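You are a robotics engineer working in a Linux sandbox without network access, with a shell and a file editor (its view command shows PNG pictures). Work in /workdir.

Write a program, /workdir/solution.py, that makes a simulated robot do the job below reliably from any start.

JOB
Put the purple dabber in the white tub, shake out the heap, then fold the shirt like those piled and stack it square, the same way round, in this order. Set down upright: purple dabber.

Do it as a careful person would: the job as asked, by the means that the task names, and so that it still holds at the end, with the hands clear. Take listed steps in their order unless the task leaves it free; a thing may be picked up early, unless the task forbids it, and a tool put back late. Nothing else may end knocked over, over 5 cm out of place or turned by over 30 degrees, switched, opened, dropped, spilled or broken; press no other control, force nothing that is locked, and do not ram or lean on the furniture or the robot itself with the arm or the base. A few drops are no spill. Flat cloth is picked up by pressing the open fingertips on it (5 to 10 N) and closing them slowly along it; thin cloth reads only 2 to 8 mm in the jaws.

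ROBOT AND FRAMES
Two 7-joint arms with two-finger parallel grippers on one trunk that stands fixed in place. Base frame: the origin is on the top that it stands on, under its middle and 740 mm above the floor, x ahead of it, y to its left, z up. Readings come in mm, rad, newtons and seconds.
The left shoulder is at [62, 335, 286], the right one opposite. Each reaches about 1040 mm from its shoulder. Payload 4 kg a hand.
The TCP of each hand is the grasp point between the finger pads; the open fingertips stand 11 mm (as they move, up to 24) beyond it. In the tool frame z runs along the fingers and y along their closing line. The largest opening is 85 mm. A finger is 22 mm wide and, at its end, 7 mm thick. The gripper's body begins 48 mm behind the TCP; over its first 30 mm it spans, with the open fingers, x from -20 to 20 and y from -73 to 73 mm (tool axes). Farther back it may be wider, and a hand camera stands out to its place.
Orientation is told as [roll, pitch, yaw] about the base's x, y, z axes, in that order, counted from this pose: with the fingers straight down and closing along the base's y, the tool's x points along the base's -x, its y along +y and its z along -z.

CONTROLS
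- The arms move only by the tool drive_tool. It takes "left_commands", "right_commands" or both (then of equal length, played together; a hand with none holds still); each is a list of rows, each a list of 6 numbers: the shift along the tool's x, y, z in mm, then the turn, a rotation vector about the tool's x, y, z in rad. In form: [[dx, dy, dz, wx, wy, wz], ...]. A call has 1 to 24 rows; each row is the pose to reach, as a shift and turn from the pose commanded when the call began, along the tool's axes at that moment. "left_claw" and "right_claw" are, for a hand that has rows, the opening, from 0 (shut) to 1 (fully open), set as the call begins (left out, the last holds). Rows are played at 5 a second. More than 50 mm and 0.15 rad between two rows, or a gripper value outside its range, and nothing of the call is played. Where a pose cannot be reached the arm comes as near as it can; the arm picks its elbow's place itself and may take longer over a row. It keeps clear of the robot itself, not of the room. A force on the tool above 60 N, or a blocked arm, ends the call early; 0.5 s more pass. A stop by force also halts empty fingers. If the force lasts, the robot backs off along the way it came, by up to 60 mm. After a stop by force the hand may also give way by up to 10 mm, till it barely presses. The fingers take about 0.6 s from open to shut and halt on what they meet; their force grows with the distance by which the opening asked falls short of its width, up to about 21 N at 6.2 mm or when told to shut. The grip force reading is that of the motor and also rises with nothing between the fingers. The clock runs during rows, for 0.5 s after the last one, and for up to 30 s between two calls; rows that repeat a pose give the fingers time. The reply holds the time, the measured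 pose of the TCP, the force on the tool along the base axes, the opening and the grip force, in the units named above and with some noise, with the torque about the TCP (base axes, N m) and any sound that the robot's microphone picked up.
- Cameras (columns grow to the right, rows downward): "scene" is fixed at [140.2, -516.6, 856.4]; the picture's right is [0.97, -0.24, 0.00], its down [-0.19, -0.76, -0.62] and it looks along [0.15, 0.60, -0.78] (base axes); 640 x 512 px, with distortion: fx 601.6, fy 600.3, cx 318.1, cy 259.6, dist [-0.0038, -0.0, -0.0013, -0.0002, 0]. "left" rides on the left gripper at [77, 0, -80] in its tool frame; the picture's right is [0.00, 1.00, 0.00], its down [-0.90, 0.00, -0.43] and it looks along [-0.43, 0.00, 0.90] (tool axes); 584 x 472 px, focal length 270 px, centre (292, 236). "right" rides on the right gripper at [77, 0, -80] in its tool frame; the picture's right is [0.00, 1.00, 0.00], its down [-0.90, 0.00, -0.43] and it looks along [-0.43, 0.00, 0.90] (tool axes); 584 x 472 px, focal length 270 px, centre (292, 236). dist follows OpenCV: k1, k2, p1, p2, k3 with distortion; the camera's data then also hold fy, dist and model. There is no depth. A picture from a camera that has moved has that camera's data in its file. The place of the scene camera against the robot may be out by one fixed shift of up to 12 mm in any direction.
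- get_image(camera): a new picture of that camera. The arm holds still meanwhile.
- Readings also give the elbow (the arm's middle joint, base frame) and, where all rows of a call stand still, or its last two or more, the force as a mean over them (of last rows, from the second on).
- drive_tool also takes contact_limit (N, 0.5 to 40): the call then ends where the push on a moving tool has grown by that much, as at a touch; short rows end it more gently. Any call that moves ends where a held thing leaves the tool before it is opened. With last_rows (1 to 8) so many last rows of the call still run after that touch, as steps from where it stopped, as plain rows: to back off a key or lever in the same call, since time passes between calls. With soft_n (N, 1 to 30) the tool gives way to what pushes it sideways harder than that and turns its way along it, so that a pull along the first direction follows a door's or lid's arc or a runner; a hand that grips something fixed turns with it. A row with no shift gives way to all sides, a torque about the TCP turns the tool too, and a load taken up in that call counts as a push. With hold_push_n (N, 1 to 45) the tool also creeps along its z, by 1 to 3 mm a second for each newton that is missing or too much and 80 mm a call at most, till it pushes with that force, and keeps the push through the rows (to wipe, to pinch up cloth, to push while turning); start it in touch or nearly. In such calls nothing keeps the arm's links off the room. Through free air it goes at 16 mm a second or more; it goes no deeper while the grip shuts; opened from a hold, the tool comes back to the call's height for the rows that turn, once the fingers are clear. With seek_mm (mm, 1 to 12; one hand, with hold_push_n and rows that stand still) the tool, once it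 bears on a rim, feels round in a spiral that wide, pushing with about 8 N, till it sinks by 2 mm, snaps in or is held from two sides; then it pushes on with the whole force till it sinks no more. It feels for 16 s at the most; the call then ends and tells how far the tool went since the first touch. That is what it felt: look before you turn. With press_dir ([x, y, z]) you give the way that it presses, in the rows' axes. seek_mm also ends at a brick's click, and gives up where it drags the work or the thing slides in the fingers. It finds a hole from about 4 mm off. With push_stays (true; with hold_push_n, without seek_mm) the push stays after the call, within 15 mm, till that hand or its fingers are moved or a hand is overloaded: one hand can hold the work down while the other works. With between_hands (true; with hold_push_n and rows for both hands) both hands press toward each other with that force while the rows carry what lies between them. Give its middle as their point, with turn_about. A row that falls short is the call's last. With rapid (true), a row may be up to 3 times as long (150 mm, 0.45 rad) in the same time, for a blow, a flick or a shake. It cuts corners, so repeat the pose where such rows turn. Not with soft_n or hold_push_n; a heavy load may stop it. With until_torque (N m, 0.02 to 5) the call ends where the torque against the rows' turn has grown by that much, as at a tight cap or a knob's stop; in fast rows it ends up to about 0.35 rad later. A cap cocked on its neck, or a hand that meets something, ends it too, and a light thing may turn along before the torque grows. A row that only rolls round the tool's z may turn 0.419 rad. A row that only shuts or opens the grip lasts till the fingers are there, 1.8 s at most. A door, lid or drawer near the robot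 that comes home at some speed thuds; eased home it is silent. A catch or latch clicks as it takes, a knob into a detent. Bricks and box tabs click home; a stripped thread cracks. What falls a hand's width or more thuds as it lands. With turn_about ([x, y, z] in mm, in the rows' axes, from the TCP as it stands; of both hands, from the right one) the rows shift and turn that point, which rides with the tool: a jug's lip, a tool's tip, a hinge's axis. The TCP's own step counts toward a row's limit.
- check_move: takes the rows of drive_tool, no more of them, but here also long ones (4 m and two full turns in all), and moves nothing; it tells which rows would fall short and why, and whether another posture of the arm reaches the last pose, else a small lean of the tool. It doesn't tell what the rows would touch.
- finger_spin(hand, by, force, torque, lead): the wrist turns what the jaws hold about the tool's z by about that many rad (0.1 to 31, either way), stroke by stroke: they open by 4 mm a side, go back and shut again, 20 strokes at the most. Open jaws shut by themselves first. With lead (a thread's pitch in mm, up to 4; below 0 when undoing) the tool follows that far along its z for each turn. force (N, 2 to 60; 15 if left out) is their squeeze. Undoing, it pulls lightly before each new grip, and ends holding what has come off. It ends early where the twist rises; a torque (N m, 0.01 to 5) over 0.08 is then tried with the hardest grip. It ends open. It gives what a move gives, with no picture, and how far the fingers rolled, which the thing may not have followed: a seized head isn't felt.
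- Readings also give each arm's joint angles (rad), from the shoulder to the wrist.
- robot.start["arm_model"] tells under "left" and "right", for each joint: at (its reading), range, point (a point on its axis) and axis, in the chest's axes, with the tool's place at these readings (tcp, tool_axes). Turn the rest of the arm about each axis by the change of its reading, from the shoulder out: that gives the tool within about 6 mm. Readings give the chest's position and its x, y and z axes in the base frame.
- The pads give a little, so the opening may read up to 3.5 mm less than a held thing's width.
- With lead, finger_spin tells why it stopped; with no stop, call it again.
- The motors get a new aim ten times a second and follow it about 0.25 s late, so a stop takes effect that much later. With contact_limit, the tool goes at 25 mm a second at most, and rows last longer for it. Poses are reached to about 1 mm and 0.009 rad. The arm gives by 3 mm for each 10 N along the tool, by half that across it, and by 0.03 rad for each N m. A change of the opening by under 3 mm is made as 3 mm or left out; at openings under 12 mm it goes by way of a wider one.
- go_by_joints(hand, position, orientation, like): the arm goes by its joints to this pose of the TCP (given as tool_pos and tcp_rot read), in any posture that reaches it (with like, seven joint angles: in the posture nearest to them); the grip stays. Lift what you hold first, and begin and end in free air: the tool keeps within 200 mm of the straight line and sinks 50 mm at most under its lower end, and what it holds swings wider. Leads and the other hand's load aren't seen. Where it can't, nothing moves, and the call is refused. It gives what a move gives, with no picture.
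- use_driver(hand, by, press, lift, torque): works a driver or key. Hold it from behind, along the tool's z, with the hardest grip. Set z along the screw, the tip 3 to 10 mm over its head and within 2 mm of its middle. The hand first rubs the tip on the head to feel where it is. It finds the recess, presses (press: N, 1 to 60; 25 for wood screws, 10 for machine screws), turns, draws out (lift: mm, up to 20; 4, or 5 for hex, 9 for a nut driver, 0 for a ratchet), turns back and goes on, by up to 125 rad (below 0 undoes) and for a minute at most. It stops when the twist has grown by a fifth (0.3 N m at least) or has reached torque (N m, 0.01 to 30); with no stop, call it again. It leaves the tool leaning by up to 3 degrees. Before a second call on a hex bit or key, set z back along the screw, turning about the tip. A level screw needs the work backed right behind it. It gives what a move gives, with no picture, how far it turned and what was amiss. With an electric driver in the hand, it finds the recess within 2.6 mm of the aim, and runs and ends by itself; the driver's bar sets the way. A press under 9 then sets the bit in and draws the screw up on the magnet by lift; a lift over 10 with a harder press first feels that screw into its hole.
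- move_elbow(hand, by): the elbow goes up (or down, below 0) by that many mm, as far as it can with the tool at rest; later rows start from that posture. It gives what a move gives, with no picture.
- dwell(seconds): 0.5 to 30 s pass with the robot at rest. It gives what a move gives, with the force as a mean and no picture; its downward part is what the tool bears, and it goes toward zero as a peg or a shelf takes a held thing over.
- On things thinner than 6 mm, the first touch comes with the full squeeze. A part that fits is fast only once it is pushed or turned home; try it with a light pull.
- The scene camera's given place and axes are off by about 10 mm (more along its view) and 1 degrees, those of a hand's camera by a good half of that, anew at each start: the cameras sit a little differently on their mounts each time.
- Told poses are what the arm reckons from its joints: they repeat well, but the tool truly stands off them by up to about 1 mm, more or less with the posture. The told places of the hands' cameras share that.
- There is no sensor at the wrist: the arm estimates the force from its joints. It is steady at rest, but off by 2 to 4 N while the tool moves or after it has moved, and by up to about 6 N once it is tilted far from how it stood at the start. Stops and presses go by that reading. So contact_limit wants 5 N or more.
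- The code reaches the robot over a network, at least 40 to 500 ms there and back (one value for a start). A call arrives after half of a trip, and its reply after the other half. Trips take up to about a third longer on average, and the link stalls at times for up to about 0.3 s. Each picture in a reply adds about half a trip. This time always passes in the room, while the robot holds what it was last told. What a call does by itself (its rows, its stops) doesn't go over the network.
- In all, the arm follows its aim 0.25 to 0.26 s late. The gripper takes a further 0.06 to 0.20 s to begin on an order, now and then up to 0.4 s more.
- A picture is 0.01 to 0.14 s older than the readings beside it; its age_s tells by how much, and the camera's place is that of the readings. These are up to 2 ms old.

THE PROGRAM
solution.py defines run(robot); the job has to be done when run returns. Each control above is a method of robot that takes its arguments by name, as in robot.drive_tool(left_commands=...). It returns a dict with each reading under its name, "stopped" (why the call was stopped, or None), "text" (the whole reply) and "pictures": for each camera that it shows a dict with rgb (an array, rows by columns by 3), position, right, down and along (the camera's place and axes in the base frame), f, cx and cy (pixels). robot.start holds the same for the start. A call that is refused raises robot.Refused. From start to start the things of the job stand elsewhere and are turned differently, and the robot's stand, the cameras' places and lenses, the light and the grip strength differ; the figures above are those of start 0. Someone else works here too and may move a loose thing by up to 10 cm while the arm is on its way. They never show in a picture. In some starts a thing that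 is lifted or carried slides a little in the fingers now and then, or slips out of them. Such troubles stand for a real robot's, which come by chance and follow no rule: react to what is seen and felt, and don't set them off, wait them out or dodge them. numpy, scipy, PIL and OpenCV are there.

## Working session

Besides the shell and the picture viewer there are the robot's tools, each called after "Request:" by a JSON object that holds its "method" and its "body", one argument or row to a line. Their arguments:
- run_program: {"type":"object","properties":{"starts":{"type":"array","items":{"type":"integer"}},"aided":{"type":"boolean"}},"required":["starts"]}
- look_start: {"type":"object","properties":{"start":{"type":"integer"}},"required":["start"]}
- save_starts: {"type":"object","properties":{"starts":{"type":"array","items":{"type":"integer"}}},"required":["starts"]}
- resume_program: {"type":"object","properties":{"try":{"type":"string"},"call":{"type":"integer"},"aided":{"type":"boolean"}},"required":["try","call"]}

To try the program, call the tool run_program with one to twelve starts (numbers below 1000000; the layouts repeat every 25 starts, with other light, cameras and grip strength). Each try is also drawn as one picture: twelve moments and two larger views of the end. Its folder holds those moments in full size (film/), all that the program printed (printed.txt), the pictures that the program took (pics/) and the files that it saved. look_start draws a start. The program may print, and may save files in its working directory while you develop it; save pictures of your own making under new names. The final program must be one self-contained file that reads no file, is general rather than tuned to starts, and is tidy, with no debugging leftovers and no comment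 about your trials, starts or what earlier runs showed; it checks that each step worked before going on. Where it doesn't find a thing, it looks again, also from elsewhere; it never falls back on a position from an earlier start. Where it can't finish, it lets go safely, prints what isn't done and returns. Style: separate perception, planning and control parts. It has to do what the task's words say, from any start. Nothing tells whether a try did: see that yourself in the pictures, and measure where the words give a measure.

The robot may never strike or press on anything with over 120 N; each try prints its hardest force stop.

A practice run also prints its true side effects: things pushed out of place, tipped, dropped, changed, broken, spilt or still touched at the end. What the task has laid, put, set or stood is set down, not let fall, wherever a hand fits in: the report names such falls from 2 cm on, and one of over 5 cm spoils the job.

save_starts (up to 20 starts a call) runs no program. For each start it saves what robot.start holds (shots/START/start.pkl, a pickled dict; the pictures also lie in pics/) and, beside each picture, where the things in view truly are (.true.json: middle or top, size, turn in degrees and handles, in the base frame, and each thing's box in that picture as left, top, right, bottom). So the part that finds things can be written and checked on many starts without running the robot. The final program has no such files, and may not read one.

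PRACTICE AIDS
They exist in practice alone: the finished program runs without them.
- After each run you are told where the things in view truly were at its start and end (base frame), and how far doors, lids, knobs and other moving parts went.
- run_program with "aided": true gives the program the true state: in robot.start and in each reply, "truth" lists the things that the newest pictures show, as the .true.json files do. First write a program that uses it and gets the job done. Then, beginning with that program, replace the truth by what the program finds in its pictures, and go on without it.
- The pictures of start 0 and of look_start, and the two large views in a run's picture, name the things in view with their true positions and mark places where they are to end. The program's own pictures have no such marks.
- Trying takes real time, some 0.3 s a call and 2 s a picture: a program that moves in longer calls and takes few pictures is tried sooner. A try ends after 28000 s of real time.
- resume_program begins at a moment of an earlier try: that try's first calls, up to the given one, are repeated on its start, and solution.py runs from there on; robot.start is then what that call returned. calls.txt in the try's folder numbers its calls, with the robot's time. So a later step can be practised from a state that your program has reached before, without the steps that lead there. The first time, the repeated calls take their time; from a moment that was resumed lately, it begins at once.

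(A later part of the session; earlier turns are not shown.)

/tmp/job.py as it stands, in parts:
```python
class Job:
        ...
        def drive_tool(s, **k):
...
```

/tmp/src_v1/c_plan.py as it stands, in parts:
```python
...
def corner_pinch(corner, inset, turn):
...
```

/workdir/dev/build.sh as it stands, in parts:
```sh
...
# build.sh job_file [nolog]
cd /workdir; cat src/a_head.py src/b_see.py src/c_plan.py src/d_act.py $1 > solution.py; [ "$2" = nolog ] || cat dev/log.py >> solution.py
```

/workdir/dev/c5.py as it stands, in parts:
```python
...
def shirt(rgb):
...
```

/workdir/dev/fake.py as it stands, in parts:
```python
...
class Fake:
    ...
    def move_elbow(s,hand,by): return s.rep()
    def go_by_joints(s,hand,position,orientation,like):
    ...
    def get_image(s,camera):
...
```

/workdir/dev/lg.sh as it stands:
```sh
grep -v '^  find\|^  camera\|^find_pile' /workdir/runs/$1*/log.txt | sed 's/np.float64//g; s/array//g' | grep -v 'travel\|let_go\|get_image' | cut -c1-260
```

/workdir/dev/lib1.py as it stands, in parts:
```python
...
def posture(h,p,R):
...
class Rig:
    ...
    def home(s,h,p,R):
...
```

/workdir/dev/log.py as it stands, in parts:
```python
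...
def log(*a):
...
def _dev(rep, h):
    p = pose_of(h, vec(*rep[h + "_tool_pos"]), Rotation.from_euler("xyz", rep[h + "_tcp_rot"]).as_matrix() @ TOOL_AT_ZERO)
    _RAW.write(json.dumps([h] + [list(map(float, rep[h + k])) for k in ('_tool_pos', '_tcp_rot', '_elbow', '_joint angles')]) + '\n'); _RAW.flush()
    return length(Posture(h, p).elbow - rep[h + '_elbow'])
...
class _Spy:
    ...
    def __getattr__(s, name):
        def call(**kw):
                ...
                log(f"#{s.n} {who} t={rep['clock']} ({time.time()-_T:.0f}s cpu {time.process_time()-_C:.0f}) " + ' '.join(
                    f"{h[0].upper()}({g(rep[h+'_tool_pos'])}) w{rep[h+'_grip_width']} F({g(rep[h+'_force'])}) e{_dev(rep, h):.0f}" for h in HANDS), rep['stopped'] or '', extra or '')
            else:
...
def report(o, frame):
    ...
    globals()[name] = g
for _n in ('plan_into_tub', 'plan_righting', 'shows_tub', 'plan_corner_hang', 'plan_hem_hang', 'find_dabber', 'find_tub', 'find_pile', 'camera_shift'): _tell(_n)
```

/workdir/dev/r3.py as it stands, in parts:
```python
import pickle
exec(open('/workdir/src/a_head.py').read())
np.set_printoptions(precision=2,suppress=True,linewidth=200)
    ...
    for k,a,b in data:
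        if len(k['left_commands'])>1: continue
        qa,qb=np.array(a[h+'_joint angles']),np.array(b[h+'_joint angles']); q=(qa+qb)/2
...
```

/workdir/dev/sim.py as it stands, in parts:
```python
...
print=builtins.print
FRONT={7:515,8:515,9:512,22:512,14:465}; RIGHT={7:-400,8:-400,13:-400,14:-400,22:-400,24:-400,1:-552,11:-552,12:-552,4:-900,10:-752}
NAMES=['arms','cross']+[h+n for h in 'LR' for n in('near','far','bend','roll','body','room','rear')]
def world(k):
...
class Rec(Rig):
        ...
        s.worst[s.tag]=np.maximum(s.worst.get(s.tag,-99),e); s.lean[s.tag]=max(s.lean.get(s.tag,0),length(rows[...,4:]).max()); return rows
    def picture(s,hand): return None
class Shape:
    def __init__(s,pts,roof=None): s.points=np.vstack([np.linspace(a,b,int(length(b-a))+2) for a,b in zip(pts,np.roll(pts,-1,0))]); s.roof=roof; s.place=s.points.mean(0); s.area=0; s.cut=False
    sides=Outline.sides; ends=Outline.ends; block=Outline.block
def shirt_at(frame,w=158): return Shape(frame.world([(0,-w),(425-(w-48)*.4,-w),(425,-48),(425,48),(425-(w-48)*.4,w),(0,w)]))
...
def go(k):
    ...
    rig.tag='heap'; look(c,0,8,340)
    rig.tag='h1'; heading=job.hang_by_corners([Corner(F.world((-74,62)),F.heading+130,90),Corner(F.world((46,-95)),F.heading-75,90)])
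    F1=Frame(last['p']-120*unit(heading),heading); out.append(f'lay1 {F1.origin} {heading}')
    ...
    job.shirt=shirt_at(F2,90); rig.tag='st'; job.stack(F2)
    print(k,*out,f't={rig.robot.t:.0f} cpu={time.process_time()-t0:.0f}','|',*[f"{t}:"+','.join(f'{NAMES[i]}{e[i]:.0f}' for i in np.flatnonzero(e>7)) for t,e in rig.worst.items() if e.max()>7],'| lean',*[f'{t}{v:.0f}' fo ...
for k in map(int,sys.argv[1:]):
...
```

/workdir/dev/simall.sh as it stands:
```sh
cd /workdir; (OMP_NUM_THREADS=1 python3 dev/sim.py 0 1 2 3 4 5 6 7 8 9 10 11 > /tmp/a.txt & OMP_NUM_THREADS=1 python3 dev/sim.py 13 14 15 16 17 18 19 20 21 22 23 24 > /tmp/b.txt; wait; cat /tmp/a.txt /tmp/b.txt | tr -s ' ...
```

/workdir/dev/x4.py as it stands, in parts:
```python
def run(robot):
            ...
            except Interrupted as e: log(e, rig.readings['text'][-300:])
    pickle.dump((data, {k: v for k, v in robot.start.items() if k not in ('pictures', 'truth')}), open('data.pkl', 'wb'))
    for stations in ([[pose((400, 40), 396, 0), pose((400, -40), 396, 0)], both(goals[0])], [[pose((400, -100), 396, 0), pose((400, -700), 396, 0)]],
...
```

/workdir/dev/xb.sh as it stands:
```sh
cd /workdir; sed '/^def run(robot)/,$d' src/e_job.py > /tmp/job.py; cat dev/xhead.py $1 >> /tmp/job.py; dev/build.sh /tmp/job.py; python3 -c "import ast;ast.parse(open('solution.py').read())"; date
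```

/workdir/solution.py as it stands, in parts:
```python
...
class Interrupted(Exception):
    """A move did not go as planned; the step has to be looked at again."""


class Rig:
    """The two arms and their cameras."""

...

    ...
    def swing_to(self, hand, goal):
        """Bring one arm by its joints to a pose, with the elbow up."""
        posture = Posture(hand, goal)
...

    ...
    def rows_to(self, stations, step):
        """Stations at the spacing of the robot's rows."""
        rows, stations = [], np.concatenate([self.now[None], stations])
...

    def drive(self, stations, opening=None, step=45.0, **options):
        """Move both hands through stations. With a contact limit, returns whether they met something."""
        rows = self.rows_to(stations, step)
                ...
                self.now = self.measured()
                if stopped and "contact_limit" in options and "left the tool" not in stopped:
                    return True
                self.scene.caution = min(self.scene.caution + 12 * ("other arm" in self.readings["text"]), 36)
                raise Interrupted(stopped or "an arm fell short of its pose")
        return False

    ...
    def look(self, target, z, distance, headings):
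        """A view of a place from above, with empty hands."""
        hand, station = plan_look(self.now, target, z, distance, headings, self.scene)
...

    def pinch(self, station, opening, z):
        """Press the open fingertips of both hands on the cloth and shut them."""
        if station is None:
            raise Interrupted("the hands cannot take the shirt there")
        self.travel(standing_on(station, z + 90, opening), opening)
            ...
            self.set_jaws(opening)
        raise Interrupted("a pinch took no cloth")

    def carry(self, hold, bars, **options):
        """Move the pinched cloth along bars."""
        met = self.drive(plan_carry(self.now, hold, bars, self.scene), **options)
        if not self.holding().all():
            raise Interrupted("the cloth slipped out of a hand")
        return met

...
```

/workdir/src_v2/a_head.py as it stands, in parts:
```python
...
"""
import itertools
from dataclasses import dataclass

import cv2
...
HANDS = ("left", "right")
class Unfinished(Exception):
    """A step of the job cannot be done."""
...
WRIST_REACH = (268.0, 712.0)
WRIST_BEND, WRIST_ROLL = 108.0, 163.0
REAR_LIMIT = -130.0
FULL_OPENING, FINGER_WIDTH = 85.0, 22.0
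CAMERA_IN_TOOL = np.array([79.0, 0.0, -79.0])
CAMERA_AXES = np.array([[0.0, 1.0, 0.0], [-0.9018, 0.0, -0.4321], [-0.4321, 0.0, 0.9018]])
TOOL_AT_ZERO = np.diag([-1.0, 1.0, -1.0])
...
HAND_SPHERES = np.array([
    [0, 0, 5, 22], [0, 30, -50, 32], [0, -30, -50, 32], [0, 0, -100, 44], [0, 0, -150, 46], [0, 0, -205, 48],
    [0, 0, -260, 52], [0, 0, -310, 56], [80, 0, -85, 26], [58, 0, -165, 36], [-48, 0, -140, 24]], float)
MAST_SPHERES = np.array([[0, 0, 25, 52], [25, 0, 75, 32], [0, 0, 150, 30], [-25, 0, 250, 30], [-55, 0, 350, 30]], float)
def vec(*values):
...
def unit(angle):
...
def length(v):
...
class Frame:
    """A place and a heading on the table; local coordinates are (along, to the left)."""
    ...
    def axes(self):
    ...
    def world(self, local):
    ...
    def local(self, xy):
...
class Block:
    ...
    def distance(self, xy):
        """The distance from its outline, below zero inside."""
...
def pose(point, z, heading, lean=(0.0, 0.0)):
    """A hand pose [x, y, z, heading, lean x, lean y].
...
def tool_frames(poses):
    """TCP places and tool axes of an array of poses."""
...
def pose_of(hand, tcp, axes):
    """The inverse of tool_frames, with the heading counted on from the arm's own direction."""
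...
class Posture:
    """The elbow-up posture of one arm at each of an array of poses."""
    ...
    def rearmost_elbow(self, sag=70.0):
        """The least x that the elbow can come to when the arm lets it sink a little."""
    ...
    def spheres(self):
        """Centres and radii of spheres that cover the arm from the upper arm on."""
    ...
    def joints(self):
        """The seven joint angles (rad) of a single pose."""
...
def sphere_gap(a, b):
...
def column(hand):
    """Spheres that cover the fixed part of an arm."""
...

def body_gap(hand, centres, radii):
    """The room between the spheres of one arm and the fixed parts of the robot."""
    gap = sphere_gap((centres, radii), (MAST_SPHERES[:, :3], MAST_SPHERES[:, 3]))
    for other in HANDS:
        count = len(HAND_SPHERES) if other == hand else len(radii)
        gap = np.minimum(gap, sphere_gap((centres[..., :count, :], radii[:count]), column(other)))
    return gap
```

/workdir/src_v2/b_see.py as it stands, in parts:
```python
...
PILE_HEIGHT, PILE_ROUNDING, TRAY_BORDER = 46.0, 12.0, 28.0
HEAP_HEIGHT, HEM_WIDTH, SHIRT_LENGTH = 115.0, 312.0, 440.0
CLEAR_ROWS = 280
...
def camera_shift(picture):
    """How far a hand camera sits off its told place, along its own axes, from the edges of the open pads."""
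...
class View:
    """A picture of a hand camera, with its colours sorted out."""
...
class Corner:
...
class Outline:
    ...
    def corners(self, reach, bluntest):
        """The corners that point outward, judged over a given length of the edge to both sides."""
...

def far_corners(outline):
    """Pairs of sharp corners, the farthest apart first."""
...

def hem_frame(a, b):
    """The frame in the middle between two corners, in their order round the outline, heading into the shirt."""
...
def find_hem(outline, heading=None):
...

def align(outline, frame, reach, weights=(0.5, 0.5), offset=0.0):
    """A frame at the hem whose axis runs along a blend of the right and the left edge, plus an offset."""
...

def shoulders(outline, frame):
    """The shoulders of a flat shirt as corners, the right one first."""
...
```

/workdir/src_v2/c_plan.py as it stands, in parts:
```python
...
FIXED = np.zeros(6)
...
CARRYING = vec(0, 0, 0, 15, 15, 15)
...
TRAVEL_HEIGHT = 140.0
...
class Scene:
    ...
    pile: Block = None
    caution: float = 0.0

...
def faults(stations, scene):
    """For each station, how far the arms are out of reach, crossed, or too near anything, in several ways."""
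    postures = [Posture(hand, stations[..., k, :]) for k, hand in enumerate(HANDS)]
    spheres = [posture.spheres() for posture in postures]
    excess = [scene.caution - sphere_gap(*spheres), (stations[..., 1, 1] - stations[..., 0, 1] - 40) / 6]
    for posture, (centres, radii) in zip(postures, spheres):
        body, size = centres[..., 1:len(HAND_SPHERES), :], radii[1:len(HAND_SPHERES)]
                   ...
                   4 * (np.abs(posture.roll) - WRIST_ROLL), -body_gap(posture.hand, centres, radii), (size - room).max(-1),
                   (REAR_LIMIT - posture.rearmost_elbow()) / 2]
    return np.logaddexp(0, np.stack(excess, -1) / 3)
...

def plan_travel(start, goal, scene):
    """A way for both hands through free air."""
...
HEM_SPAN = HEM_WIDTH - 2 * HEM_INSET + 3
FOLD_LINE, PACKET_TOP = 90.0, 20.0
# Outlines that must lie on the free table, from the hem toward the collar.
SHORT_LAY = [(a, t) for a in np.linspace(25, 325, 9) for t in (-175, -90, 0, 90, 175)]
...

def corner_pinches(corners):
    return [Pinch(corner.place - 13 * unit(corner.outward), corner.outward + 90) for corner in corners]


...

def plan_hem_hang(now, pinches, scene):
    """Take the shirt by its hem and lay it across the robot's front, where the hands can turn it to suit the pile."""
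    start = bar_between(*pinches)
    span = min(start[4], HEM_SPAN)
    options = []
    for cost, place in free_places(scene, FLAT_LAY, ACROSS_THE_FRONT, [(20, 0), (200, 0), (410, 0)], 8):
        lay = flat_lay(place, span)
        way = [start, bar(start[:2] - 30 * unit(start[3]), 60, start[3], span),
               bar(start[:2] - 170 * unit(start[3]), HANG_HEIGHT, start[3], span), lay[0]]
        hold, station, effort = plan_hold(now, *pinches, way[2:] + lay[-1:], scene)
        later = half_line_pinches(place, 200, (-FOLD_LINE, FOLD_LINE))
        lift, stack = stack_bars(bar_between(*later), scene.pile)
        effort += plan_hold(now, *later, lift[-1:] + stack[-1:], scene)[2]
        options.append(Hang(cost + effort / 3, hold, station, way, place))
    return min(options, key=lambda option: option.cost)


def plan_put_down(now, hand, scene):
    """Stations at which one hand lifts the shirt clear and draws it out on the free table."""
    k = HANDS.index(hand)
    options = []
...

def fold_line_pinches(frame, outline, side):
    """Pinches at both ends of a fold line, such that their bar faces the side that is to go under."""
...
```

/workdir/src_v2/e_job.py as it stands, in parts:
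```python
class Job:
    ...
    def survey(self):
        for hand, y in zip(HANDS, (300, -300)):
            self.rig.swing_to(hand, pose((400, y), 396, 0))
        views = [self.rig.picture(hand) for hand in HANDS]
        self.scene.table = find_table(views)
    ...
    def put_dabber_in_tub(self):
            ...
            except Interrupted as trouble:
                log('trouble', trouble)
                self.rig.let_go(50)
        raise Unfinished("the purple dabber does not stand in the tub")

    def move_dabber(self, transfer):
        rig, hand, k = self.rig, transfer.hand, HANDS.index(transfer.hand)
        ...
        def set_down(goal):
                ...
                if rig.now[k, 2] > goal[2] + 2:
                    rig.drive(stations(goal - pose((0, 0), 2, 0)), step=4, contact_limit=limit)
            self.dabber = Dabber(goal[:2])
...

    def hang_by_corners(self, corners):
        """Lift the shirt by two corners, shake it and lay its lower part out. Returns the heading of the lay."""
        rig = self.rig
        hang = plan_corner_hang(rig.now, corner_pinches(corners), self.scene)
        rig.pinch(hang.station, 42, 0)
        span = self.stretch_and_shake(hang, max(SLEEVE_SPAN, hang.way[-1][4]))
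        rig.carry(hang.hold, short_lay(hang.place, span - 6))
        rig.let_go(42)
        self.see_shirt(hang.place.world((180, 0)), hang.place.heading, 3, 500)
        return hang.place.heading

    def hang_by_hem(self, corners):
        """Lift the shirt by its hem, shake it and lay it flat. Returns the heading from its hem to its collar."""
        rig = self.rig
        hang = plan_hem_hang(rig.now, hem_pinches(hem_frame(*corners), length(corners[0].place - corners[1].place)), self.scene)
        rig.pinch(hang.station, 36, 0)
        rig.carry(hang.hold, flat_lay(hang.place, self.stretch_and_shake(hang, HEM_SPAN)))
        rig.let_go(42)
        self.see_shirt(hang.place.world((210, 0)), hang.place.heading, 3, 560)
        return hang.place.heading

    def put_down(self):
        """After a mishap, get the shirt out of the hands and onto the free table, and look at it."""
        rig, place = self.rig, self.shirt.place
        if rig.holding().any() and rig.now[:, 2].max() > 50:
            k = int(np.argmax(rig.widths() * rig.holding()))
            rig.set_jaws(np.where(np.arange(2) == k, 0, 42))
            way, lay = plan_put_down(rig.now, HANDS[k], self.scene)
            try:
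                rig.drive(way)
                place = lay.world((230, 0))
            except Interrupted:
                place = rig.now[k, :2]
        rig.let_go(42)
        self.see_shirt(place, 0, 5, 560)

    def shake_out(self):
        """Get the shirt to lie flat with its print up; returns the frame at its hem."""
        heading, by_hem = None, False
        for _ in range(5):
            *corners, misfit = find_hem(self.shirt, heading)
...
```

```bash
cd /workdir; python3 - <<'E'
import re
def sub(path, old, new, count=1):
    s=open(path).read(); assert s.count(old)>=1, (path, old); open(path,'w').write(s.replace(old,new,count))
A,B,C,D,J=['src/'+n for n in ('a_head.py','b_see.py','c_plan.py','d_act.py','e_job.py')]
# geometry
sub(A,'import itertools\n','import itertools\nfrom contextlib import suppress\n')
sub(A,'WRIST_BEND, WRIST_ROLL = 108.0, 163.0\n','WRIST_BEND, WRIST_ROLL = 108.0, 163.0\n# With the upper arm upright two joints line up, and the arm winds itself up.\nLEAST_PITCH = 12.0\n')
s=open(A).read()
s=s[:s.index('def body_gap')]+'''def body_gap(hand, centres, radii):
    """The room between the spheres of one arm and the camera mast, or between its hand and its own column."""
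    count = len(HAND_SPHERES)
    return np.minimum(sphere_gap((centres, radii), (MAST_SPHERES[:, :3], MAST_SPHERES[:, 3])),
                      sphere_gap((centres[..., :count, :], radii[:count]), column(hand)))
'''
open(A,'w').write(s)
# perception
s=open(B).read()
i=s.index('def align('); j=s.index('def shoulders(')
s=s[:i]+'''def along_the_sides(outline, frame):
    """The frame of a flat shirt: in the middle of its hem, heading along its sides."""
    for _ in range(2):
        stations = np.arange(40, 230, 10.0)
        slope, start = stats.theilslopes(np.mean(outline.sides(frame, stations), 0), stations)[:2]
        frame = Frame(frame.world((0, start)), frame.heading + np.degrees(np.arctan(slope)))
        frame.origin = frame.world((np.median(outline.ends(frame, np.arange(-70, 71, 10))[0]), 0))
    return frame


def across_the_fold(outline, frame):
    """The frame of a shirt that is folded in half: in the middle of the fold, heading square from it."""
    for _ in range(2):
        offsets = np.arange(-120, 121, 10.0)
        slope, start = stats.theilslopes(outline.ends(frame, offsets)[0], offsets)[:2]
        frame = Frame(frame.world((start, 0)), frame.heading - np.degrees(np.arctan(slope)))
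        frame.origin = frame.world((0, np.median(np.mean(outline.sides(frame, np.arange(20, 130, 10.0)), 0))))
    return frame


def collar_tips(outline, frame):
    """How far along a frame the shirt reaches."""
    return np.mean([outline.ends(frame, side * np.arange(15, 76, 5))[1].max() for side in (-1, 1)])


def lies_flat(outline, frame):
    """Whether the shirt has its full length and, at the waist, its full width."""
    right, left = outline.sides(frame, np.arange(60, 201, 20.0))
    return collar_tips(outline, frame) > SHIRT_LENGTH - 22 and np.abs(left - right - HEM_WIDTH).mean() < 20


def packet_error(outline, pile):
    """By how much the folded shirt misses what is allowed: in place, in size, or by sticking out. At most zero if neat."""
    half = np.array(pile.size) / 2
    ends = np.array(outline.ends(pile.frame, np.linspace(-0.8, 0.8, 15) * half[1]))
    sides = np.array(outline.sides(pile.frame, np.linspace(-0.8, 0.8, 15) * half[0]))
    edges = np.array([np.percentile(edge * sign, 75) for pair in (ends, sides) for edge, sign in zip(pair, (-1, 1))])
    edges = edges.reshape(2, 2)
    points = pile.frame.local(outline.points)
    sticking_out = np.c_[-points.min(0), points.max(0)] - edges
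    return max(np.abs(edges - half[:, None]).max() - 20, np.abs(edges.sum(1) - pile.size).max() - 22, sticking_out.max() - 15)


'''+s[j:]
s=s.replace('HEAP_HEIGHT, HEM_WIDTH, SHIRT_LENGTH = 115.0, 312.0, 440.0','HEAP_HEIGHT, HEM_WIDTH, SHIRT_LENGTH = 115.0, 312.0, 430.0')
i=s.index('def far_corners('); j=s.index('def hem_frame(')
s=s[:i]+'''def far_corners(outline, usable):
    """The two usable corners that are farthest apart, sharp ones if there are any, the left one first."""
    for bluntest in (122, 170):
        pairs = list(itertools.combinations(filter(usable, outline.corners(24, bluntest)), 2))
        if pairs:
            return sorted(max(pairs, key=lambda pair: length(pair[0].place - pair[1].place)), key=lambda corner: -corner.place[1])
    raise Unfinished("the shirt lies where the hands cannot pinch it")


'''+s[j:]
open(B,'w').write(s)
# planning
sub(C,'caution: float = 0.0','caution: float = 28.0')
sub(C,'''    excess = [scene.caution - sphere_gap(*spheres), (stations[..., 1, 1] - stations[..., 0, 1] - 40) / 6]
''','''    apart = np.minimum.reduce([sphere_gap(*spheres), sphere_gap(spheres[0], column("right")), sphere_gap(spheres[1], column("left"))])
    excess = [scene.caution - apart, (stations[..., 1, 1] - stations[..., 0, 1] - 40) / 6]
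''')
sub(C,'(REAR_LIMIT - posture.rearmost_elbow()) / 2]','(REAR_LIMIT - posture.rearmost_elbow()) / 2, LEAST_PITCH - np.degrees(posture.pitch)]')
s=open(C).read()
s=s.replace('FOLD_LINE, PACKET_TOP = 90.0, 20.0\n','')
i=s.index('def plan_hem_hang('); j=s.index('def plan_put_down(')
s=s[:i]+'''def plan_hem_hang(now, pinches, scene):
    """Take the shirt by its hem and lay it where the hands can fold it and turn it to suit the pile."""
    start = bar_between(*pinches)
    span = min(start[4], HEM_SPAN)
    options = []
    for cost, place in free_places(scene, FLAT_LAY, range(-180, 180, 10), [(20, 0), (200, 0), (410, 0)], 36):
        if cost > min((option.cost for option in options), default=np.inf):
            break
        lay = flat_lay(place, span)
        way = [start, bar(start[:2] - 30 * unit(start[3]), 60, start[3], span),
               bar(start[:2] - 170 * unit(start[3]), HANG_HEIGHT, start[3], span), lay[0]]
        hold, station, effort = plan_hold(now, *pinches, way[2:] + lay[-1:], scene)
        line = SHIRT_LENGTH - scene.pile.size[0]
        effort += plan_half_fold(now, place, line, (-HEM_WIDTH / 2, HEM_WIDTH / 2), scene).cost
        effort += plan_stack(now, Frame(place.world((line, 0)), place.heading), scene).cost
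        options.append(Hang(cost + effort / 3, hold, station, way, place))
    return min(options, key=lambda option: option.cost)


'''+s[j:s.index('def fold_line_pinches(')]+'''def plan_half_fold(now, shirt, line, sides, scene):
    """Peel the flat shirt up at a line across it, till its lower half hangs free, and lay it back with that underneath."""
    pinches = [Pinch(shirt.world((line, across)), shirt.heading) for across in (sides[0] + 22, sides[1] - 22)]
    start = bar_between(*pinches)
    way = [start] + [bar(start[:2] + out * unit(start[3]), z, start[3], start[4] + 3, lean) for out, z, lean in (
        (-10, 25, 0), (-180, 210, 0), (-195, 205, 0), (-120, 125, 10), (-40, 50, 25), (8, 16, 30))]
    hold, station, cost = plan_hold(now, *pinches, way[3::3], scene)
    return Hang(cost, hold, station, way, Frame(shirt.world((line, 0)), shirt.heading))


def plan_stack(now, half, scene):
    """Lift the halved shirt by the line of one side fold and drape it on the pile.

    The far sleeve and side land first, and are covered on the way back; the near ones swing under by their weight.
    """
    pile, options = scene.pile, []
    top = Frame(pile.frame.world((pile.size[0] / 2, 0)), pile.frame.heading + 180)
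    for side in (1, -1):
        pinches = [Pinch(half.world((along, side * (pile.size[1] / 2 + 1))), half.heading + 90) for along in (20, 176)][::side]
        start = bar_between(*pinches)
        goal, facing, span = top.world((98, side * pile.size[1] / 2)), top.heading + 90 * side, start[4] + 3
        lift = [bar(start[:2] + out * unit(start[3]), z, start[3], span) for out, z in ((-10, 25), (-200, 220), (-170, 360))]
        drape = [bar(goal + out * unit(facing), pile.top + z, facing, span, lean) for out, z, lean in (
            (-60, 315, 0), (-115, 262, 0), (-150, 225, 0), (-210, 175, 0), (-165, 150, 0), (-125, 115, 5), (-50, 45, 20), (-12, 18, 25))]
        hold, station, cost = plan_hold(now, *pinches, [lift[-1], drape[0], drape[3], drape[-1]], scene)
        options.append(Hang(cost, hold, station, [start, *lift, *drape], top))
    return min(options, key=lambda option: option.cost)
'''
s=s.replace('''def corner_pinches(corners):
    return [Pinch(corner.place - 13 * unit(corner.outward), corner.outward + 90) for corner in corners]
''','''def corner_pinch(corner):
    return Pinch(corner.place - 13 * unit(corner.outward), corner.outward + 90)


def pinch_height(pinch, scene):
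    """The height of what lies under a pinch, or None if the fingers have no even ground there."""
    if scene.pile.distance(pinch.place) < -3:
        return scene.pile.top
    tips = pinch.place + np.outer((-26, 0, 26), unit(pinch.jaws))
    room = min(scene.tub.distance(tips).min(), scene.tray.distance(tips).min(), -scene.table.distance(pinch.place))
    return 0.0 if room > 12 else None
''')
open(C,'w').write(s)
E
grep -n "ACROSS_THE_FRONT" src/*
```

```text
src/c_plan.py:213:ACROSS_THE_FRONT = [side + turn for side in (-90, 90) for turn in range(-30, 31, 10)]
src/c_plan.py:401:    for cost, place in free_places(scene, FLAT_LAY, ACROSS_THE_FRONT, [(20, 0), (410, 0)], 4):
```

```bash
cd /workdir; cat > src/d_act.py <<'E'


# ----------------------------------------------------------------------------
# Control
# ----------------------------------------------------------------------------

HOME = np.array([pose((400, y), 396, 0) for y in (300, -300)])


class Interrupted(Exception):
    """A move did not go as planned; the step has to be looked at again."""


class Rig:
    """The two arms and their cameras."""

    def __init__(self, robot, scene):
        self.robot, self.scene, self.readings = robot, scene, robot.start
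        self.now = self.measured()
        self.openings = np.full(2, FULL_OPENING)
        self.shifts = {}

    def measured(self):
        frames = [(vec(*self.readings[hand + "_tool_pos"]),
                   Rotation.from_euler("xyz", self.readings[hand + "_tcp_rot"]).as_matrix() @ TOOL_AT_ZERO) for hand in HANDS]
        return np.array([pose_of(hand, *frame) for hand, frame in zip(HANDS, frames)])

    def widths(self):
        return vec(*[self.readings[hand + "_grip_width"] for hand in HANDS])

    def holding(self):
        return (self.openings == 0) & (self.widths() > 0.6)

    # Keeping the arms in the posture that the plans count on

    def swing_to(self, k, goal):
        """Bring one arm by its joints to a pose, with the elbow up."""
        posture = Posture(HANDS[k], goal)
        try:
            self.readings = self.robot.go_by_joints(
                hand=HANDS[k], position=posture.tcp.tolist(), like=posture.joints(),
                orientation=Rotation.from_matrix(posture.axes @ TOOL_AT_ZERO).as_euler("xyz").tolist())
        except self.robot.Refused as refusal:
            raise Interrupted(refusal)
        self.now = np.where(np.arange(2)[:, None] == k, self.measured(), self.now)

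    def go_home(self):
        """Bring both arms to where they overlook the table; one may have to make way for the other."""
        away = [0, 1]
        for k in away * 2:
            with suppress(Interrupted):
                if k in away:
                    self.rise(TRAVEL_HEIGHT * (np.arange(2) == k))
                    self.swing_to(k, HOME[k])
                    away.remove(k)

    def raise_elbows(self):
        for hand, row in zip(HANDS, self.now):
            astray = Posture(hand, row).elbow - self.readings[hand + "_elbow"]
            if length(astray) > 50:
                self.readings = self.robot.move_elbow(hand=hand, by=float(max(astray[2], 0) + 10))

    def unwind(self):
        """Set the joints of an arm right that has wound itself up; its hand must be empty."""
        for k, hand in enumerate(HANDS):
            astray = np.abs(vec(*Posture(hand, self.now[k]).joints()) - self.readings[hand + "_joint angles"])
            if np.degrees(astray[:3].max()) > 45 and self.now[k, 2] > TRAVEL_HEIGHT - 5:
                with suppress(Interrupted):
                    self.swing_to(k, self.now[k])

    # Moving

    def rows_to(self, stations, step):
        """Stations at the spacing of the robot's rows."""
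        rows, stations = [], np.concatenate([self.now[None], stations])
        for a, b in zip(stations[:-1], stations[1:]):
            turn = np.radians(np.abs(b[:, 3] - a[:, 3]) + length(b[:, 4:] - a[:, 4:]))
            count = max(1, np.ceil(length(b[:, :3] - a[:, :3]).max() / step), np.ceil(turn.max() / 0.135))
            rows += list(np.linspace(a, b, int(count) + 1)[1:])
        return np.array(rows)

    def drive(self, stations, opening=None, step=45.0, **options):
        """Move both hands through stations. With a contact limit, returns whether they met something."""
        rows = self.rows_to(stations, step)
        if opening is not None:
            self.openings = np.broadcast_to(opening, 2).astype(float)
            options.update({hand + "_claw": float(width / FULL_OPENING) for hand, width in zip(HANDS, self.openings)})
        for part in np.array_split(rows, (len(rows) + 23) // 24):
            (places, axes), (place, frame) = tool_frames(part), tool_frames(self.now)
            for k, hand in enumerate(HANDS):
                turns = Rotation.from_matrix(frame[k].T @ axes[:, k]).as_rotvec()
                options[hand + "_commands"] = np.c_[(places[:, k] - place[k]) @ frame[k], turns].tolist()
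            self.readings = self.robot.drive_tool(**options)
            self.now, stopped = part[-1], self.readings["stopped"]
            short = "out of reach" in self.readings["text"] or length(self.measured()[:, :3] - self.now[:, :3]).max() > 15
            if stopped or short:
                self.now = self.measured()
                if stopped and "contact_limit" in options and "left the tool" not in stopped:
                    return True
                self.scene.caution = min(self.scene.caution + 10 * ("other arm" in self.readings["text"]), 50)
                raise Interrupted(stopped or "an arm fell short of its pose")
        return False

    def set_jaws(self, opening):
        self.drive([self.now], opening)

    def rise(self, z):
        if (self.now[:, 2] < z - 5).any():
            self.drive(plan_rise(self.now, z, self.scene))

    def travel(self, goal, opening):
        """Move the empty hands to a station; where they are held up, start again from home."""
        for tries_left in (2, 1, 0):
            try:
                self.unwind()
                way = plan_travel(self.now, goal, self.scene)
                for part in np.array_split(way, (len(way) + 5) // 6):
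                    self.drive(part, opening)
                    self.raise_elbows()
                return
            except Interrupted:
                if not tries_left:
                    raise
                self.go_home()

    # Looking

    def picture(self, hand):
        picture = self.robot.get_image(camera=hand)["pictures"][hand]
        if self.shifts.get(hand) is None and self.widths()[HANDS.index(hand)] > FULL_OPENING - 1:
            self.shifts[hand] = camera_shift(picture)
        other = 1 - HANDS.index(hand)
        parts = [*map(column, HANDS), (MAST_SPHERES[:, :3], MAST_SPHERES[:, 3]), Posture(HANDS[other], self.now[other]).spheres()]
        return View(picture, np.zeros(3) if self.shifts.get(hand) is None else self.shifts[hand], parts)

    def look(self, target, z, distance, headings):
        """A view of a place from above, with empty hands."""
        hand, station = plan_look(self.now, target, z, distance, headings, self.scene)
        self.travel(station, FULL_OPENING)
        return self.picture(hand)

    # Handling cloth

    def pinch(self, station, opening, thickness=0.0):
        """Press the open fingertips of both hands on the cloth and shut them."""
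        if station is None:
            raise Interrupted("the hands cannot take the shirt there")
        z = thickness + vec(*[pinch_height(Pinch(row[:2], row[3] + 90), self.scene) or 0 for row in station])
        self.travel(standing_on(station, z + 90, opening), opening)
        for deeper in (0, 1.5):
            self.drive([standing_on(station, z + height, opening) for height in (15, -deeper)], opening)
            self.set_jaws(0)
            if self.holding().all():
                return
            self.set_jaws(opening)
        raise Interrupted("a pinch took no cloth")

    def carry(self, hold, bars, **options):
        """Move the pinched cloth along bars."""
        met = self.drive(plan_carry(self.now, hold, bars, self.scene), **options)
        if not self.holding().all():
            raise Interrupted("the cloth slipped out of a hand")
        return met

    def let_go(self, opening):
        self.set_jaws(np.maximum(opening, self.openings))
        with suppress(Interrupted):
            self.rise(np.clip(self.now[:, 2] + 110, TRAVEL_HEIGHT, TRAVEL_HEIGHT + 40))
E
python3 - <<'E'
def sub(path, old, new, count=1):
    s=open(path).read(); assert s.count(old)>=1, (path, old); open(path,'w').write(s.replace(old,new,count))
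C,J='/workdir/src/c_plan.py','/workdir/src/e_job.py'
sub(C,'def plan_travel(','''def plan_rise(now, z, scene):
    return settle(np.array([now, lifted(now, z)]), np.array([FIXED, CARRYING])[:, None], scene)[0][1:]


def plan_travel(''')
sub(J,'''        for hand, y in zip(HANDS, (300, -300)):
            self.rig.swing_to(hand, pose((400, y), 396, 0))
''','''        self.rig.go_home()
''')
sub(J,'''                log('trouble', trouble)
                self.rig.let_go(50)
''','''                log('trouble', trouble)
                self.release_dabber()
''')
sub(J,'''    def move_dabber(self''','''    def release_dabber(self):
        """After a mishap, set down what is still in the jaws and lift the hands."""
        rig = self.rig
        with suppress(Interrupted):
            if rig.holding().any():
                below = rig.now.copy()
                below[rig.holding(), 2] = np.minimum(below[rig.holding(), 2], KNOB_GRIP_HEIGHT - 2)
                rig.drive([below], step=4, contact_limit=6)
        with suppress(Interrupted):
            rig.let_go(50)

    def move_dabber(self''')
s=open(J).read()
s=s[:s.index('    def hang_by_corners')]+'''    def hang_by_corners(self, corners):
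        """Lift the shirt by two corners, shake it and lay its lower part out. Returns the frame of the lay."""
        rig = self.rig
        hang = plan_corner_hang(rig.now, [corner_pinch(corner) for corner in corners], self.scene)
        rig.pinch(hang.station, 42)
        span = self.stretch_and_shake(hang, max(SLEEVE_SPAN, hang.way[-1][4]))
        rig.carry(hang.hold, short_lay(hang.place, span - 6))
        rig.let_go(42)
        self.see_shirt(hang.place.world((180, 0)), hang.place.heading, 3, 500)
        return hang.place

    def hang_by_hem(self, pinches):
        """Lift the shirt by its hem, shake it and lay it flat. Returns the frame at its hem."""
        rig = self.rig
        hang = plan_hem_hang(rig.now, pinches, self.scene)
        rig.pinch(hang.station, 36)
        rig.carry(hang.hold, flat_lay(hang.place, self.stretch_and_shake(hang, HEM_SPAN)))
        rig.let_go(42)
        self.see_shirt(hang.place.world((210, 0)), hang.place.heading, 3, 560)
        return along_the_sides(self.shirt, hang.place)

    def put_down(self):
        """After a mishap, get the shirt out of the hands and onto the free table. Returns about where it lies."""
        rig = self.rig
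        place = rig.now[:, :2].mean(0) if (rig.openings == 0).any() else self.shirt.place
        if rig.holding().any() and rig.now[:, 2].max() > 70:
            k = int(np.argmax(rig.widths() * rig.holding()))
            with suppress(Interrupted):
                rig.set_jaws(np.where(np.arange(2) == k, 0, 42))
                way, lay = plan_put_down(rig.now, HANDS[k], self.scene)
                rig.drive(way)
                place = lay.world((230, 0))
        rig.let_go(42)
        return place

    def shake_out(self):
        """Get the shirt to lie flat with its print up; returns the frame at its hem."""
        def usable(corner):
            return pinch_height(corner_pinch(corner), self.scene) is not None

        lay = None
        for _ in range(6):
            *corners, misfit = find_hem(self.shirt, lay and lay.heading)
            log('hem', corners, misfit, 'roof', self.shirt.roof, 'area', self.shirt.area)
            if misfit > 22 or not all(map(usable, corners)):
                lay = self.hang_by_corners(far_corners(self.shirt, usable))
                continue
            lay = self.hang_by_hem(hem_pinches(hem_frame(*corners), length(corners[0].place - corners[1].place)))
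            report(self.shirt, lay)
            if lies_flat(self.shirt, lay):
                if self.shirt.roof is not None:
                    return lay
                lay = self.hang_by_corners(shoulders(self.shirt, lay))
        raise Interrupted("the shirt does not lie flat")

    def fold_in_half(self, shirt):
        """Fold the lower half of the flat shirt under; returns the frame at the fold."""
        rig, wanted = self.rig, self.scene.pile.size[0]
        line = collar_tips(self.shirt, shirt) - wanted + 6
        sides = np.median(self.shirt.sides(shirt, line - np.arange(0, 50, 10.0)), 1)
        fold = plan_half_fold(rig.now, shirt, line, sides, self.scene)
        rig.pinch(fold.station, 38)
        rig.carry(fold.hold, fold.way, step=32)
        rig.let_go(44)
        self.see_pile()
        self.see_shirt(fold.place.world((wanted / 2, 0)), shirt.heading, 8, 480)
        half = across_the_fold(self.shirt, fold.place)
        report(self.shirt, half)
        if abs(collar_tips(self.shirt, half) - wanted) > 20 or self.shirt.roof is None:
            raise Interrupted("the fold across the shirt is not in its place")
        return half

    def stack(self, half):
        """Fold the sides of the halved shirt under while laying it on the pile."""
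        rig, pile = self.rig, self.scene.pile
        fold = plan_stack(rig.now, half, self.scene)
        rig.pinch(fold.station, 40, 1)
        rig.carry(fold.hold, fold.way[:5], step=38)
        rig.raise_elbows()
        rig.carry(fold.hold, fold.way[4:], step=25)
        rig.let_go(47)
        self.see_shirt(pile.place, pile.frame.heading, PILE_HEIGHT + 15, 420)
        report(self.shirt, fold.place)
        log('packet_error', packet_error(self.shirt, pile))
        if packet_error(self.shirt, pile) > 0 or self.shirt.roof is None:
            raise Interrupted("the shirt does not lie neatly on the pile")

    def fold_and_stack(self):
        mishap = None
        for _ in range(5):
            try:
                self.see_shirt(self.put_down() if mishap else self.shirt.place, 0, 8, 520 if mishap else 340)
                return self.stack(self.fold_in_half(self.shake_out()))
            except Interrupted as trouble:
                log('trouble', trouble)
                mishap = trouble
        raise Unfinished(mishap)


def run(robot):
    job = Job(robot)
    steps = [("finding the things", job.survey),
             ("putting the purple dabber in the tub", job.put_dabber_in_tub),
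             ("shaking out, folding and stacking the shirt", job.fold_and_stack),
             ("checking that the dabber still stands in the tub", job.put_dabber_in_tub)]
    for done, (_, step) in enumerate(steps):
        try:
            step()
        except (Unfinished, Interrupted, robot.Refused) as trouble:
            print(f"Not done: {'; '.join(name for name, _ in steps[done:])} ({trouble}).")
            with suppress(Interrupted, robot.Refused):
                if job.rig.holding().any():
                    job.put_down()
            break
    job.rig.go_home()
'''
open(J,'w').write(s)
sub('/workdir/dev/log.py',"'plan_corner_hang', 'plan_hem_hang',","'plan_corner_hang', 'plan_hem_hang',")
s=open('/workdir/dev/sim.py').read()
s=s.replace("NAMES=['arms','cross']+[h+n for h in 'LR' for n in('near','far','bend','roll','body','room','rear')]","NAMES=['arms','cross']+[h+n for h in 'LR' for n in('near','far','bend','roll','body','room','rear','pitch')]")
i=s.index("    rig.tag='h1'"); j=s.index("    print(k,*out")
s=s[:i]+'''    rig.tag='h1'; L1=job.hang_by_corners([Corner(F.world((-74,62)),F.heading+130,90),Corner(F.world((46,-95)),F.heading-75,90)])
    F1=Frame(L1.world((60,0)),L1.heading); out.append(f'lay1 {F1.origin} {F1.heading}')
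    job.shirt=shirt_at(F1); rig.tag='h2'; globals()['along_the_sides']=lambda o,f:f; globals()['across_the_fold']=lambda o,f:f
    F2=job.hang_by_hem(hem_pinches(F1,304)); out.append(f'flat {F2.origin} {F2.heading}')
    job.shirt=shirt_at(F2); job.shirt.roof=1; globals()['report']=lambda *a:0; globals()['packet_error']=lambda *a:0
    job.see_pile=lambda:rig.look(scene.pile.place,46,360,range(-180,180,30))
    rig.tag='half'; H=job.fold_in_half(F2); rig.tag='st'; job.stack(H)
'''+s[j:]
s=s.replace("if e.max()>7]","if e.max()>9]").replace("e>7","e>9").replace("v>42","v>38")
s=s.replace("def picture(s,hand): return None","def picture(s,hand): return None\n    def unwind(s): pass\n    def raise_elbows(s): pass")
open('/workdir/dev/sim.py','w').write(s)
E
dev/build.sh src/e_job.py; time bash dev/simall.sh
```

```text
0 lay1 [280 -80] 90 flat [350 290] -90 t=146 cpu=31 | h1:Rpitch12 h1_look:arms41 h2:Lpitch13,Rpitch15 | lean
1 lay1 [ 280 -150] 90 flat [250 180] -90 t=156 cpu=31 | h1:Rpitch21 h2:Lfar10,Rbend17,Rpitch26 | lean st39
2 lay1 [ 280 -140] 90 flat [340 250] -90 t=149 cpu=30 | h1:Rbend9,Rpitch26 h2:arms38,Rpitch21 | lean
3 lay1 [280 130] -90 flat [300 260] -90 t=148 cpu=28 | h1:Lpitch16,Rpitch22 h2:arms32 | lean h245 h2_look46
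4 lay1 [360 140] 90 flat [350 110] 90 t=147 cpu=24 | h1:arms24,Lpitch20,Rpitch9 h2:arms116,Lbend26,Lpitch10 half:arms13 st:arms33,Lbend11 st_look:arms33 | lean h141 h294 h2_look44
5 lay1 [280 80] -90 flat [300 220] -90 t=142 cpu=26 | h1:Lpitch10,Rbend11,Rpitch27 h1_look:arms47 | lean h242 h2_look43
6 lay1 [280 70] -90 flat [300 230] -90 t=145 cpu=23 | h1:Rbend11,Rpitch27 h1_look:arms49 | lean h246 h2_look47
7 lay1 [280 -70] 90 flat [ 320 -130] 100 t=144 cpu=20 | h1:Rpitch22 h2:Lpitch13 | lean st53 st_look45
8 lay1 [ 280 -110] 90 flat [ 290 -150] 90 t=140 cpu=18 | h1:Rbend10,Rpitch29 h1_look:arms36 | lean st51 st_look43
9 lay1 [ 280 -110] 90 flat [ 330 -170] 100 t=146 cpu=16 | h1:Rpitch23 h1_look:arms12 h2:Lpitch11 | lean st48
10 lay1 [ 340 -290] 90 flat [ 320 -460] 90 t=147 cpu=25 | h1:arms39 h2:arms18 | lean h198 st38
11 lay1 [ 280 -180] 90 flat [ 320 -290] 90 t=137 cpu=46 | h1:Rpitch21 h2:arms44 | lean h238 h2_look39 st40 st_look44
13 lay1 [370 40] 90 flat [ 200 -150] 80 t=142 cpu=31 | h1:Lpitch9,Rpitch15 h2:Lpitch12 st:Lpitch12 | lean st47 st_look46
14 lay1 [270 -60] 90 flat [ 250 -170] 90 t=145 cpu=14 | h1:arms9,Lbody22,Rbend11,Rpitch25 h2:arms22,Lpitch11 st:Lpitch9 | lean st48 st_look43
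15 lay1 [280 160] -90 flat [290 270] -90 t=147 cpu=29 | h1:Lpitch13,Rpitch21 h2:arms47 half:arms11 | lean h244 h2_look45
16 lay1 [ 280 -110] 90 flat [360 270] -100 t=148 cpu=36 | h1:Rpitch15 h2:arms11,Lpitch13,Rpitch20 | lean st44
17 lay1 [ 280 -150] 90 flat [310 240] -90 t=155 cpu=25 | h1:Rpitch23 h2:arms17,Rpitch23 | lean
18 lay1 [ 280 -180] 90 flat [ 300 -220] 90 t=137 cpu=30 | h1:Rbend18,Rpitch27 h2:arms44 | lean h243 h2_look44 st43 st_look45
19 lay1 [ 280 -170] 90 flat [300 210] -90 t=157 cpu=31 | h1:Rpitch20 h2:arms21,Rpitch25 | lean st38
20 lay1 [280 200] -90 flat [100 40] 10 t=141 cpu=28 | h1:Lpitch10,Rpitch26 | lean st45 st_look43
21 lay1 [360 220] -90 flat [ 190 -200] 80 t=151 cpu=32 | h1:Lpitch10,Rpitch23 h2:Lpitch23 h2_look:arms51 st:Lpitch14 | lean h139 st40
22 lay1 [280 -50] 90 flat [300 320] -90 t=149 cpu=25 | h1:Rpitch18 h2:Lpitch18,Rpitch14 | lean st42
23 lay1 [ 280 -180] 90 flat [350 210] -100 t=159 cpu=39 | h1:Rpitch21 h2:arms31,Rbend16,Rpitch26 | lean st39
24 lay1 [ 280 -100] 90 flat [320 290] -90 t=144 cpu=31 | h1:Lpitch11,Rpitch15 h1_look:arms37 h2:Lpitch13,Rpitch17 | lean st44
real	5m56.681s
user	11m7.414s
sys	0m2.525s
```

```bash
cd /workdir; ls runs/026_start13; head -c 1500 runs/026_start13/calls.txt; for s in 0 1 2 3 4 5 7 10 13 14 20 22; do echo "== $s"; grep -o 'place=Frame.*' runs/026_start$s/log.txt | sed 's/np.float64//g' | cut -c1-70 | tr '\n' ' '; echo; grep 'other arm\|out of reach\|would' runs/026_start$s/log.txt | cut -c1-230; done
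```

```text
calls.txt
film
film.png
log.txt
pics
printed.txt
raw.txt
solution.py
1 8.7 s go_by_joints
2 16.7 s go_by_joints
3 16.7 s get_image
4 17.3 s get_image
5 21.1 s drive_tool
6 21.2 s get_image
7 24.3 s drive_tool
8 26.2 s drive_tool
9 26.3 s get_image
10 29.5 s drive_tool
11 31.8 s drive_tool
12 31.9 s get_image
13 34.0 s drive_tool
14 36.3 s drive_tool
15 37.5 s drive_tool
16 41.2 s drive_tool
17 41.3 s get_image
18 45.3 s drive_tool
19 46.4 s drive_tool
20 48.1 s drive_tool
21 50.9 s drive_tool
22 52.8 s drive_tool
23 52.9 s get_image
24 56.3 s drive_tool
25 58.2 s drive_tool
26 58.3 s get_image
27 63.2 s drive_tool
28 65.4 s drive_tool
29 66.5 s move_elbow
30 67.7 s drive_tool
31 70.3 s drive_tool
32 74.2 s drive_tool
33 78.5 s drive_tool
34 80.6 s drive_tool
35 83.7 s move_elbow
36 85.8 s drive_tool
37 89.5 s drive_tool
38 91.4 s drive_tool
39 92.6 s drive_tool
40 95.2 s drive_tool
41 97.1 s move_elbow
42 97.1 s get_image
43 106.2 s drive_tool
44 107.4 s move_elbow
45 111.5 s drive_tool
46 114.5 s drive_tool
47 120.1 s drive_tool
48 122.0 s drive_tool
49 123.1 s drive_tool
50 128.4 s drive_tool
51 132.5 s drive_tool
52 136.5 s drive_tool
53 137.7 s drive_tool
54 138.6 s drive_tool
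55 141.4 s drive_tool
56 142.6 s move_elbow
57 142.7 s get_image
58 150.0 s drive_tool
59 152.7 s drive_tool
60 153.6 s move_elbow
61 154.9 s move_elbow
62 156.1 s drive_tool
63 156.9 s move_elbow
64 158.1 s drive_tool
65 158.8 s drive_tool
66 159.8 s drive_tool
67 163.0 s drive_tool
68 165.6 s move_elbow
69 166.9 s move_elbow
70 167.0 s get_image
71 173.8 s drive_to== 0
place=Frame(origin=([160., -50.]), heading=(30.0))) place=Frame(origin=([270., 280.]), heading=-80)) 
#53 let_go<hang_by_hem<shake_out t=136.8 (944s cpu 9) L(407 292 117) w42.0 F(0 0 1) e88 R(146 244 108) w42.0 F(-2 0 2) e53  ['right hand out of reach, approached as far as the arm can: row 2 (row 2: the arm would meet the other ar
#55 let_go<put_down<shake_out t=138.5 (947s cpu 9) L(406 292 152) w41.6 F(-0 -1 1) e74 R(146 244 108) w42.0 F(-2 -0 2) e53  ['right hand out of reach, approached as far as the arm can: row 1 (row 1: the arm would meet the other ar
== 1

#23 travel<look<locate t=54.3 (93s cpu 3) L(146 -237 252) w85.2 F(0 0 0) e34 R(401 -644 223) w84.8 F(1 -2 -0) e4  ['left hand out of reach, approached as far as the arm can: row 6 (row 6: the arm would meet the other arm; short by
#24 travel<look<locate t=56.1 (96s cpu 3) L(145 -238 252) w85.2 F(-1 -0 0) e34 R(399 -644 224) w84.8 F(2 -1 1) e4  ['left hand out of reach, approached as far as the arm can: row 2 (row 2: the arm would meet the other arm; short b
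#25 travel<look<locate t=57.4 (99s cpu 3) L(142 -242 254) w85.2 F(-1 -1 0) e35 R(400 -644 224) w84.8 F(0 -1 2) e4  ['left hand out of reach, approached as far as the arm can: row 3 (row 3: the arm would meet the other arm; short b
== 2
place=Frame(origin=([180., -40.]), heading=(15.0))) place=Frame(origin=([250., 240.]), heading=-80)) 
== 3
place=Frame(origin=([220., 180.]), heading=(-60.0))) place=Frame(origin=([300., 260.]), heading=-90)) 
== 4
place=Frame(origin=([150., 300.]), heading=(0.0))) place=Frame(origin=([390., 110.]), heading=100)) 
#52 travel<look<locate t=133.9 (1201s cpu 10) L(263 128 197) w85.1 F(-1 1 -0) e255 R(503 107 173) w84.9 F(-2 0 0) e112  ['left hand out of reach, approached as far as the arm can: row 3 (row 3: the arm would meet the other arm; sh
== 5
place=Frame(origin=([170., 60.]), heading=(-15.0))) place=Frame(origin=([300., 220.]), heading=-90)) 
== 7
place=Frame(origin=([ 280., -130.]), heading=(90.0))) 
#38 travel<look<locate t=109.5 (836s cpu 5) L(134 151 150) w85.3 F(2 -1 -1) e17 R(430 159 164) w85.0 F(-0 -1 -1) e54  ['left hand out of reach, approached as far as the arm can: row 1 (row 1: the arm would meet the other arm; shor
#39 travel<look<locate t=110.7 (838s cpu 5) L(134 152 155) w85.3 F(1 -1 -0) e17 R(430 159 163) w85.0 F(-0 -1 -1) e54  ['left hand out of reach, approached as far as the arm can: row 1 (row 1: the arm would meet the other arm; shor
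#40 travel<look<locate t=111.8 (839s cpu 5) L(134 152 155) w85.3 F(1 -1 -0) e17 R(430 159 163) w85.0 F(-0 -1 -1) e54  ['left hand out of reach, approached as far as the arm can: row 1 (row 1: the arm would meet the other arm; shor
#42 let_go<put_down<shake_out t=114.0 (842s cpu 5) L(134 152 160) w85.3 F(2 -1 -0) e16 R(430 159 184) w85.0 F(-0 -1 -1) e51  ['left hand out of reach, approached as far as the arm can: row 1 (row 1: the arm would meet the other ar
== 10
place=Frame(origin=([ 140., -270.]), heading=(15.0))) place=Frame(origin=([ 350., -460.]), heading=100)) 
#64 raise_elbows<travel<pinch<fold_under t=183.5 (1287s cpu 11) L(365 -63 112) w36.0 F(-0 2 0) e31 R(416 -430 111) w36.3 F(1 2 3) e92  ['right hand out of reach, approached as far as the arm can: row 1']
== 13
place=Frame(origin=([190., 250.]), heading=(-60.0))) place=Frame(origin=([ 200., -150.]), heading=80)) place=Frame(origin=([370., -20.]), heading=(90.0))) place=Frame(origin=([370., -20.]), heading=(90.0))) place=Frame(origin=([370., -20.]), heading=(90.0))) 
#48 carry<stretch_and_shake<hang_by_hem t=122.0 (916s cpu 9) L(146 66 122) w3.6 F(1 0 -2) e190 R(383 184 144) w4.0 F(1 -0 -1) e93  ['left hand out of reach, approached as far as the arm can: row 4 (row 4: the arm would meet the ot
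#59 travel<pinch<hang_by_corners t=152.7 (1139s cpu 14) L(165 276 159) w42.0 F(2 1 0) e238 R(208 -130 138) w42.0 F(0 -1 -1) e87  ['left hand out of reach, approached as far as the arm can: row 11 (row 11: joint 1 at its end (1 is 
#60 raise_elbows<travel<pinch<hang_by_corners t=153.6 (1140s cpu 14) L(165 276 159) w42.0 F(2 1 0) e238 R(208 -130 138) w42.0 F(0 -1 -1) e87  ['left hand out of reach, approached as far as the arm can: row 1']
#62 travel<pinch<hang_by_corners t=156.1 (1143s cpu 14) L(164 277 160) w42.0 F(2 0 -0) e250 R(208 -131 138) w42.0 F(0 0 -0) e62  ['left hand out of reach, approached as far as the arm can: row 3 (row 3: joint 1 at its end (1 is at
#63 raise_elbows<travel<pinch<hang_by_corners t=156.9 (1144s cpu 14) L(164 277 160) w42.0 F(2 0 -0) e250 R(208 -131 139) w42.0 F(0 0 -0) e61  ['left hand out of reach, approached as far as the arm can: row 1']
#64 travel<pinch<hang_by_corners t=158.1 (1145s cpu 14) L(165 277 159) w42.0 F(1 -0 0) e266 R(207 -131 138) w42.0 F(1 -0 0) e59  ['left hand out of reach, approached as far as the arm can: row 3 (row 3: joint 1 at its end (1 is at
== 14
place=Frame(origin=([ 270., -120.]), heading=(90.0))) 
#36 let_go<hang_by_corners<shake_out t=92.3 (744s cpu 6) L(125 160 124) w42.6 F(-0 0 4) e1 R(419 168 151) w41.4 F(0 -1 0) e59  ['left hand out of reach, approached as far as the arm can: row 2 (row 2: the arm would meet the other 
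#38 let_go<put_down<shake_out t=93.9 (751s cpu 6) L(125 160 151) w42.6 F(-0 -0 3) e0 R(419 169 176) w41.4 F(1 -0 1) e54  ['left hand out of reach, approached as far as the arm can: row 1 (row 1: the arm would meet the other arm; s
== 20
place=Frame(origin=([210., 200.]), heading=(-60.0))) place=Frame(origin=([ 190., -170.]), heading=70)) place=Frame(origin=([210., 200.]), heading=(-60.0))) place=Frame(origin=([230., 220.]), heading=(-75.0))) place=Frame(origin=([ 210., -160.]), heading=80)) 
#59 carry<hang_by_hem<shake_out t=165.9 (1187s cpu 13) L(87 -53 88) w2.8 F(2 -0 -1) e127 R(347 -131 97) w3.6 F(-2 -0 0) e15  ['right hand out of reach, approached as far as the arm can: row 18 (row 18: joint 3, 7 at its end (1 is 
== 22
place=Frame(origin=([ 280., -110.]), heading=(90.0))) place=Frame(origin=([ 320., -120.]), heading=100)) place=Frame(origin=([ 320., -120.]), heading=100)) place=Frame(origin=([ 320., -120.]), heading=100)) place=Frame(origin=([ 320., -120.]), heading=100)) 
```

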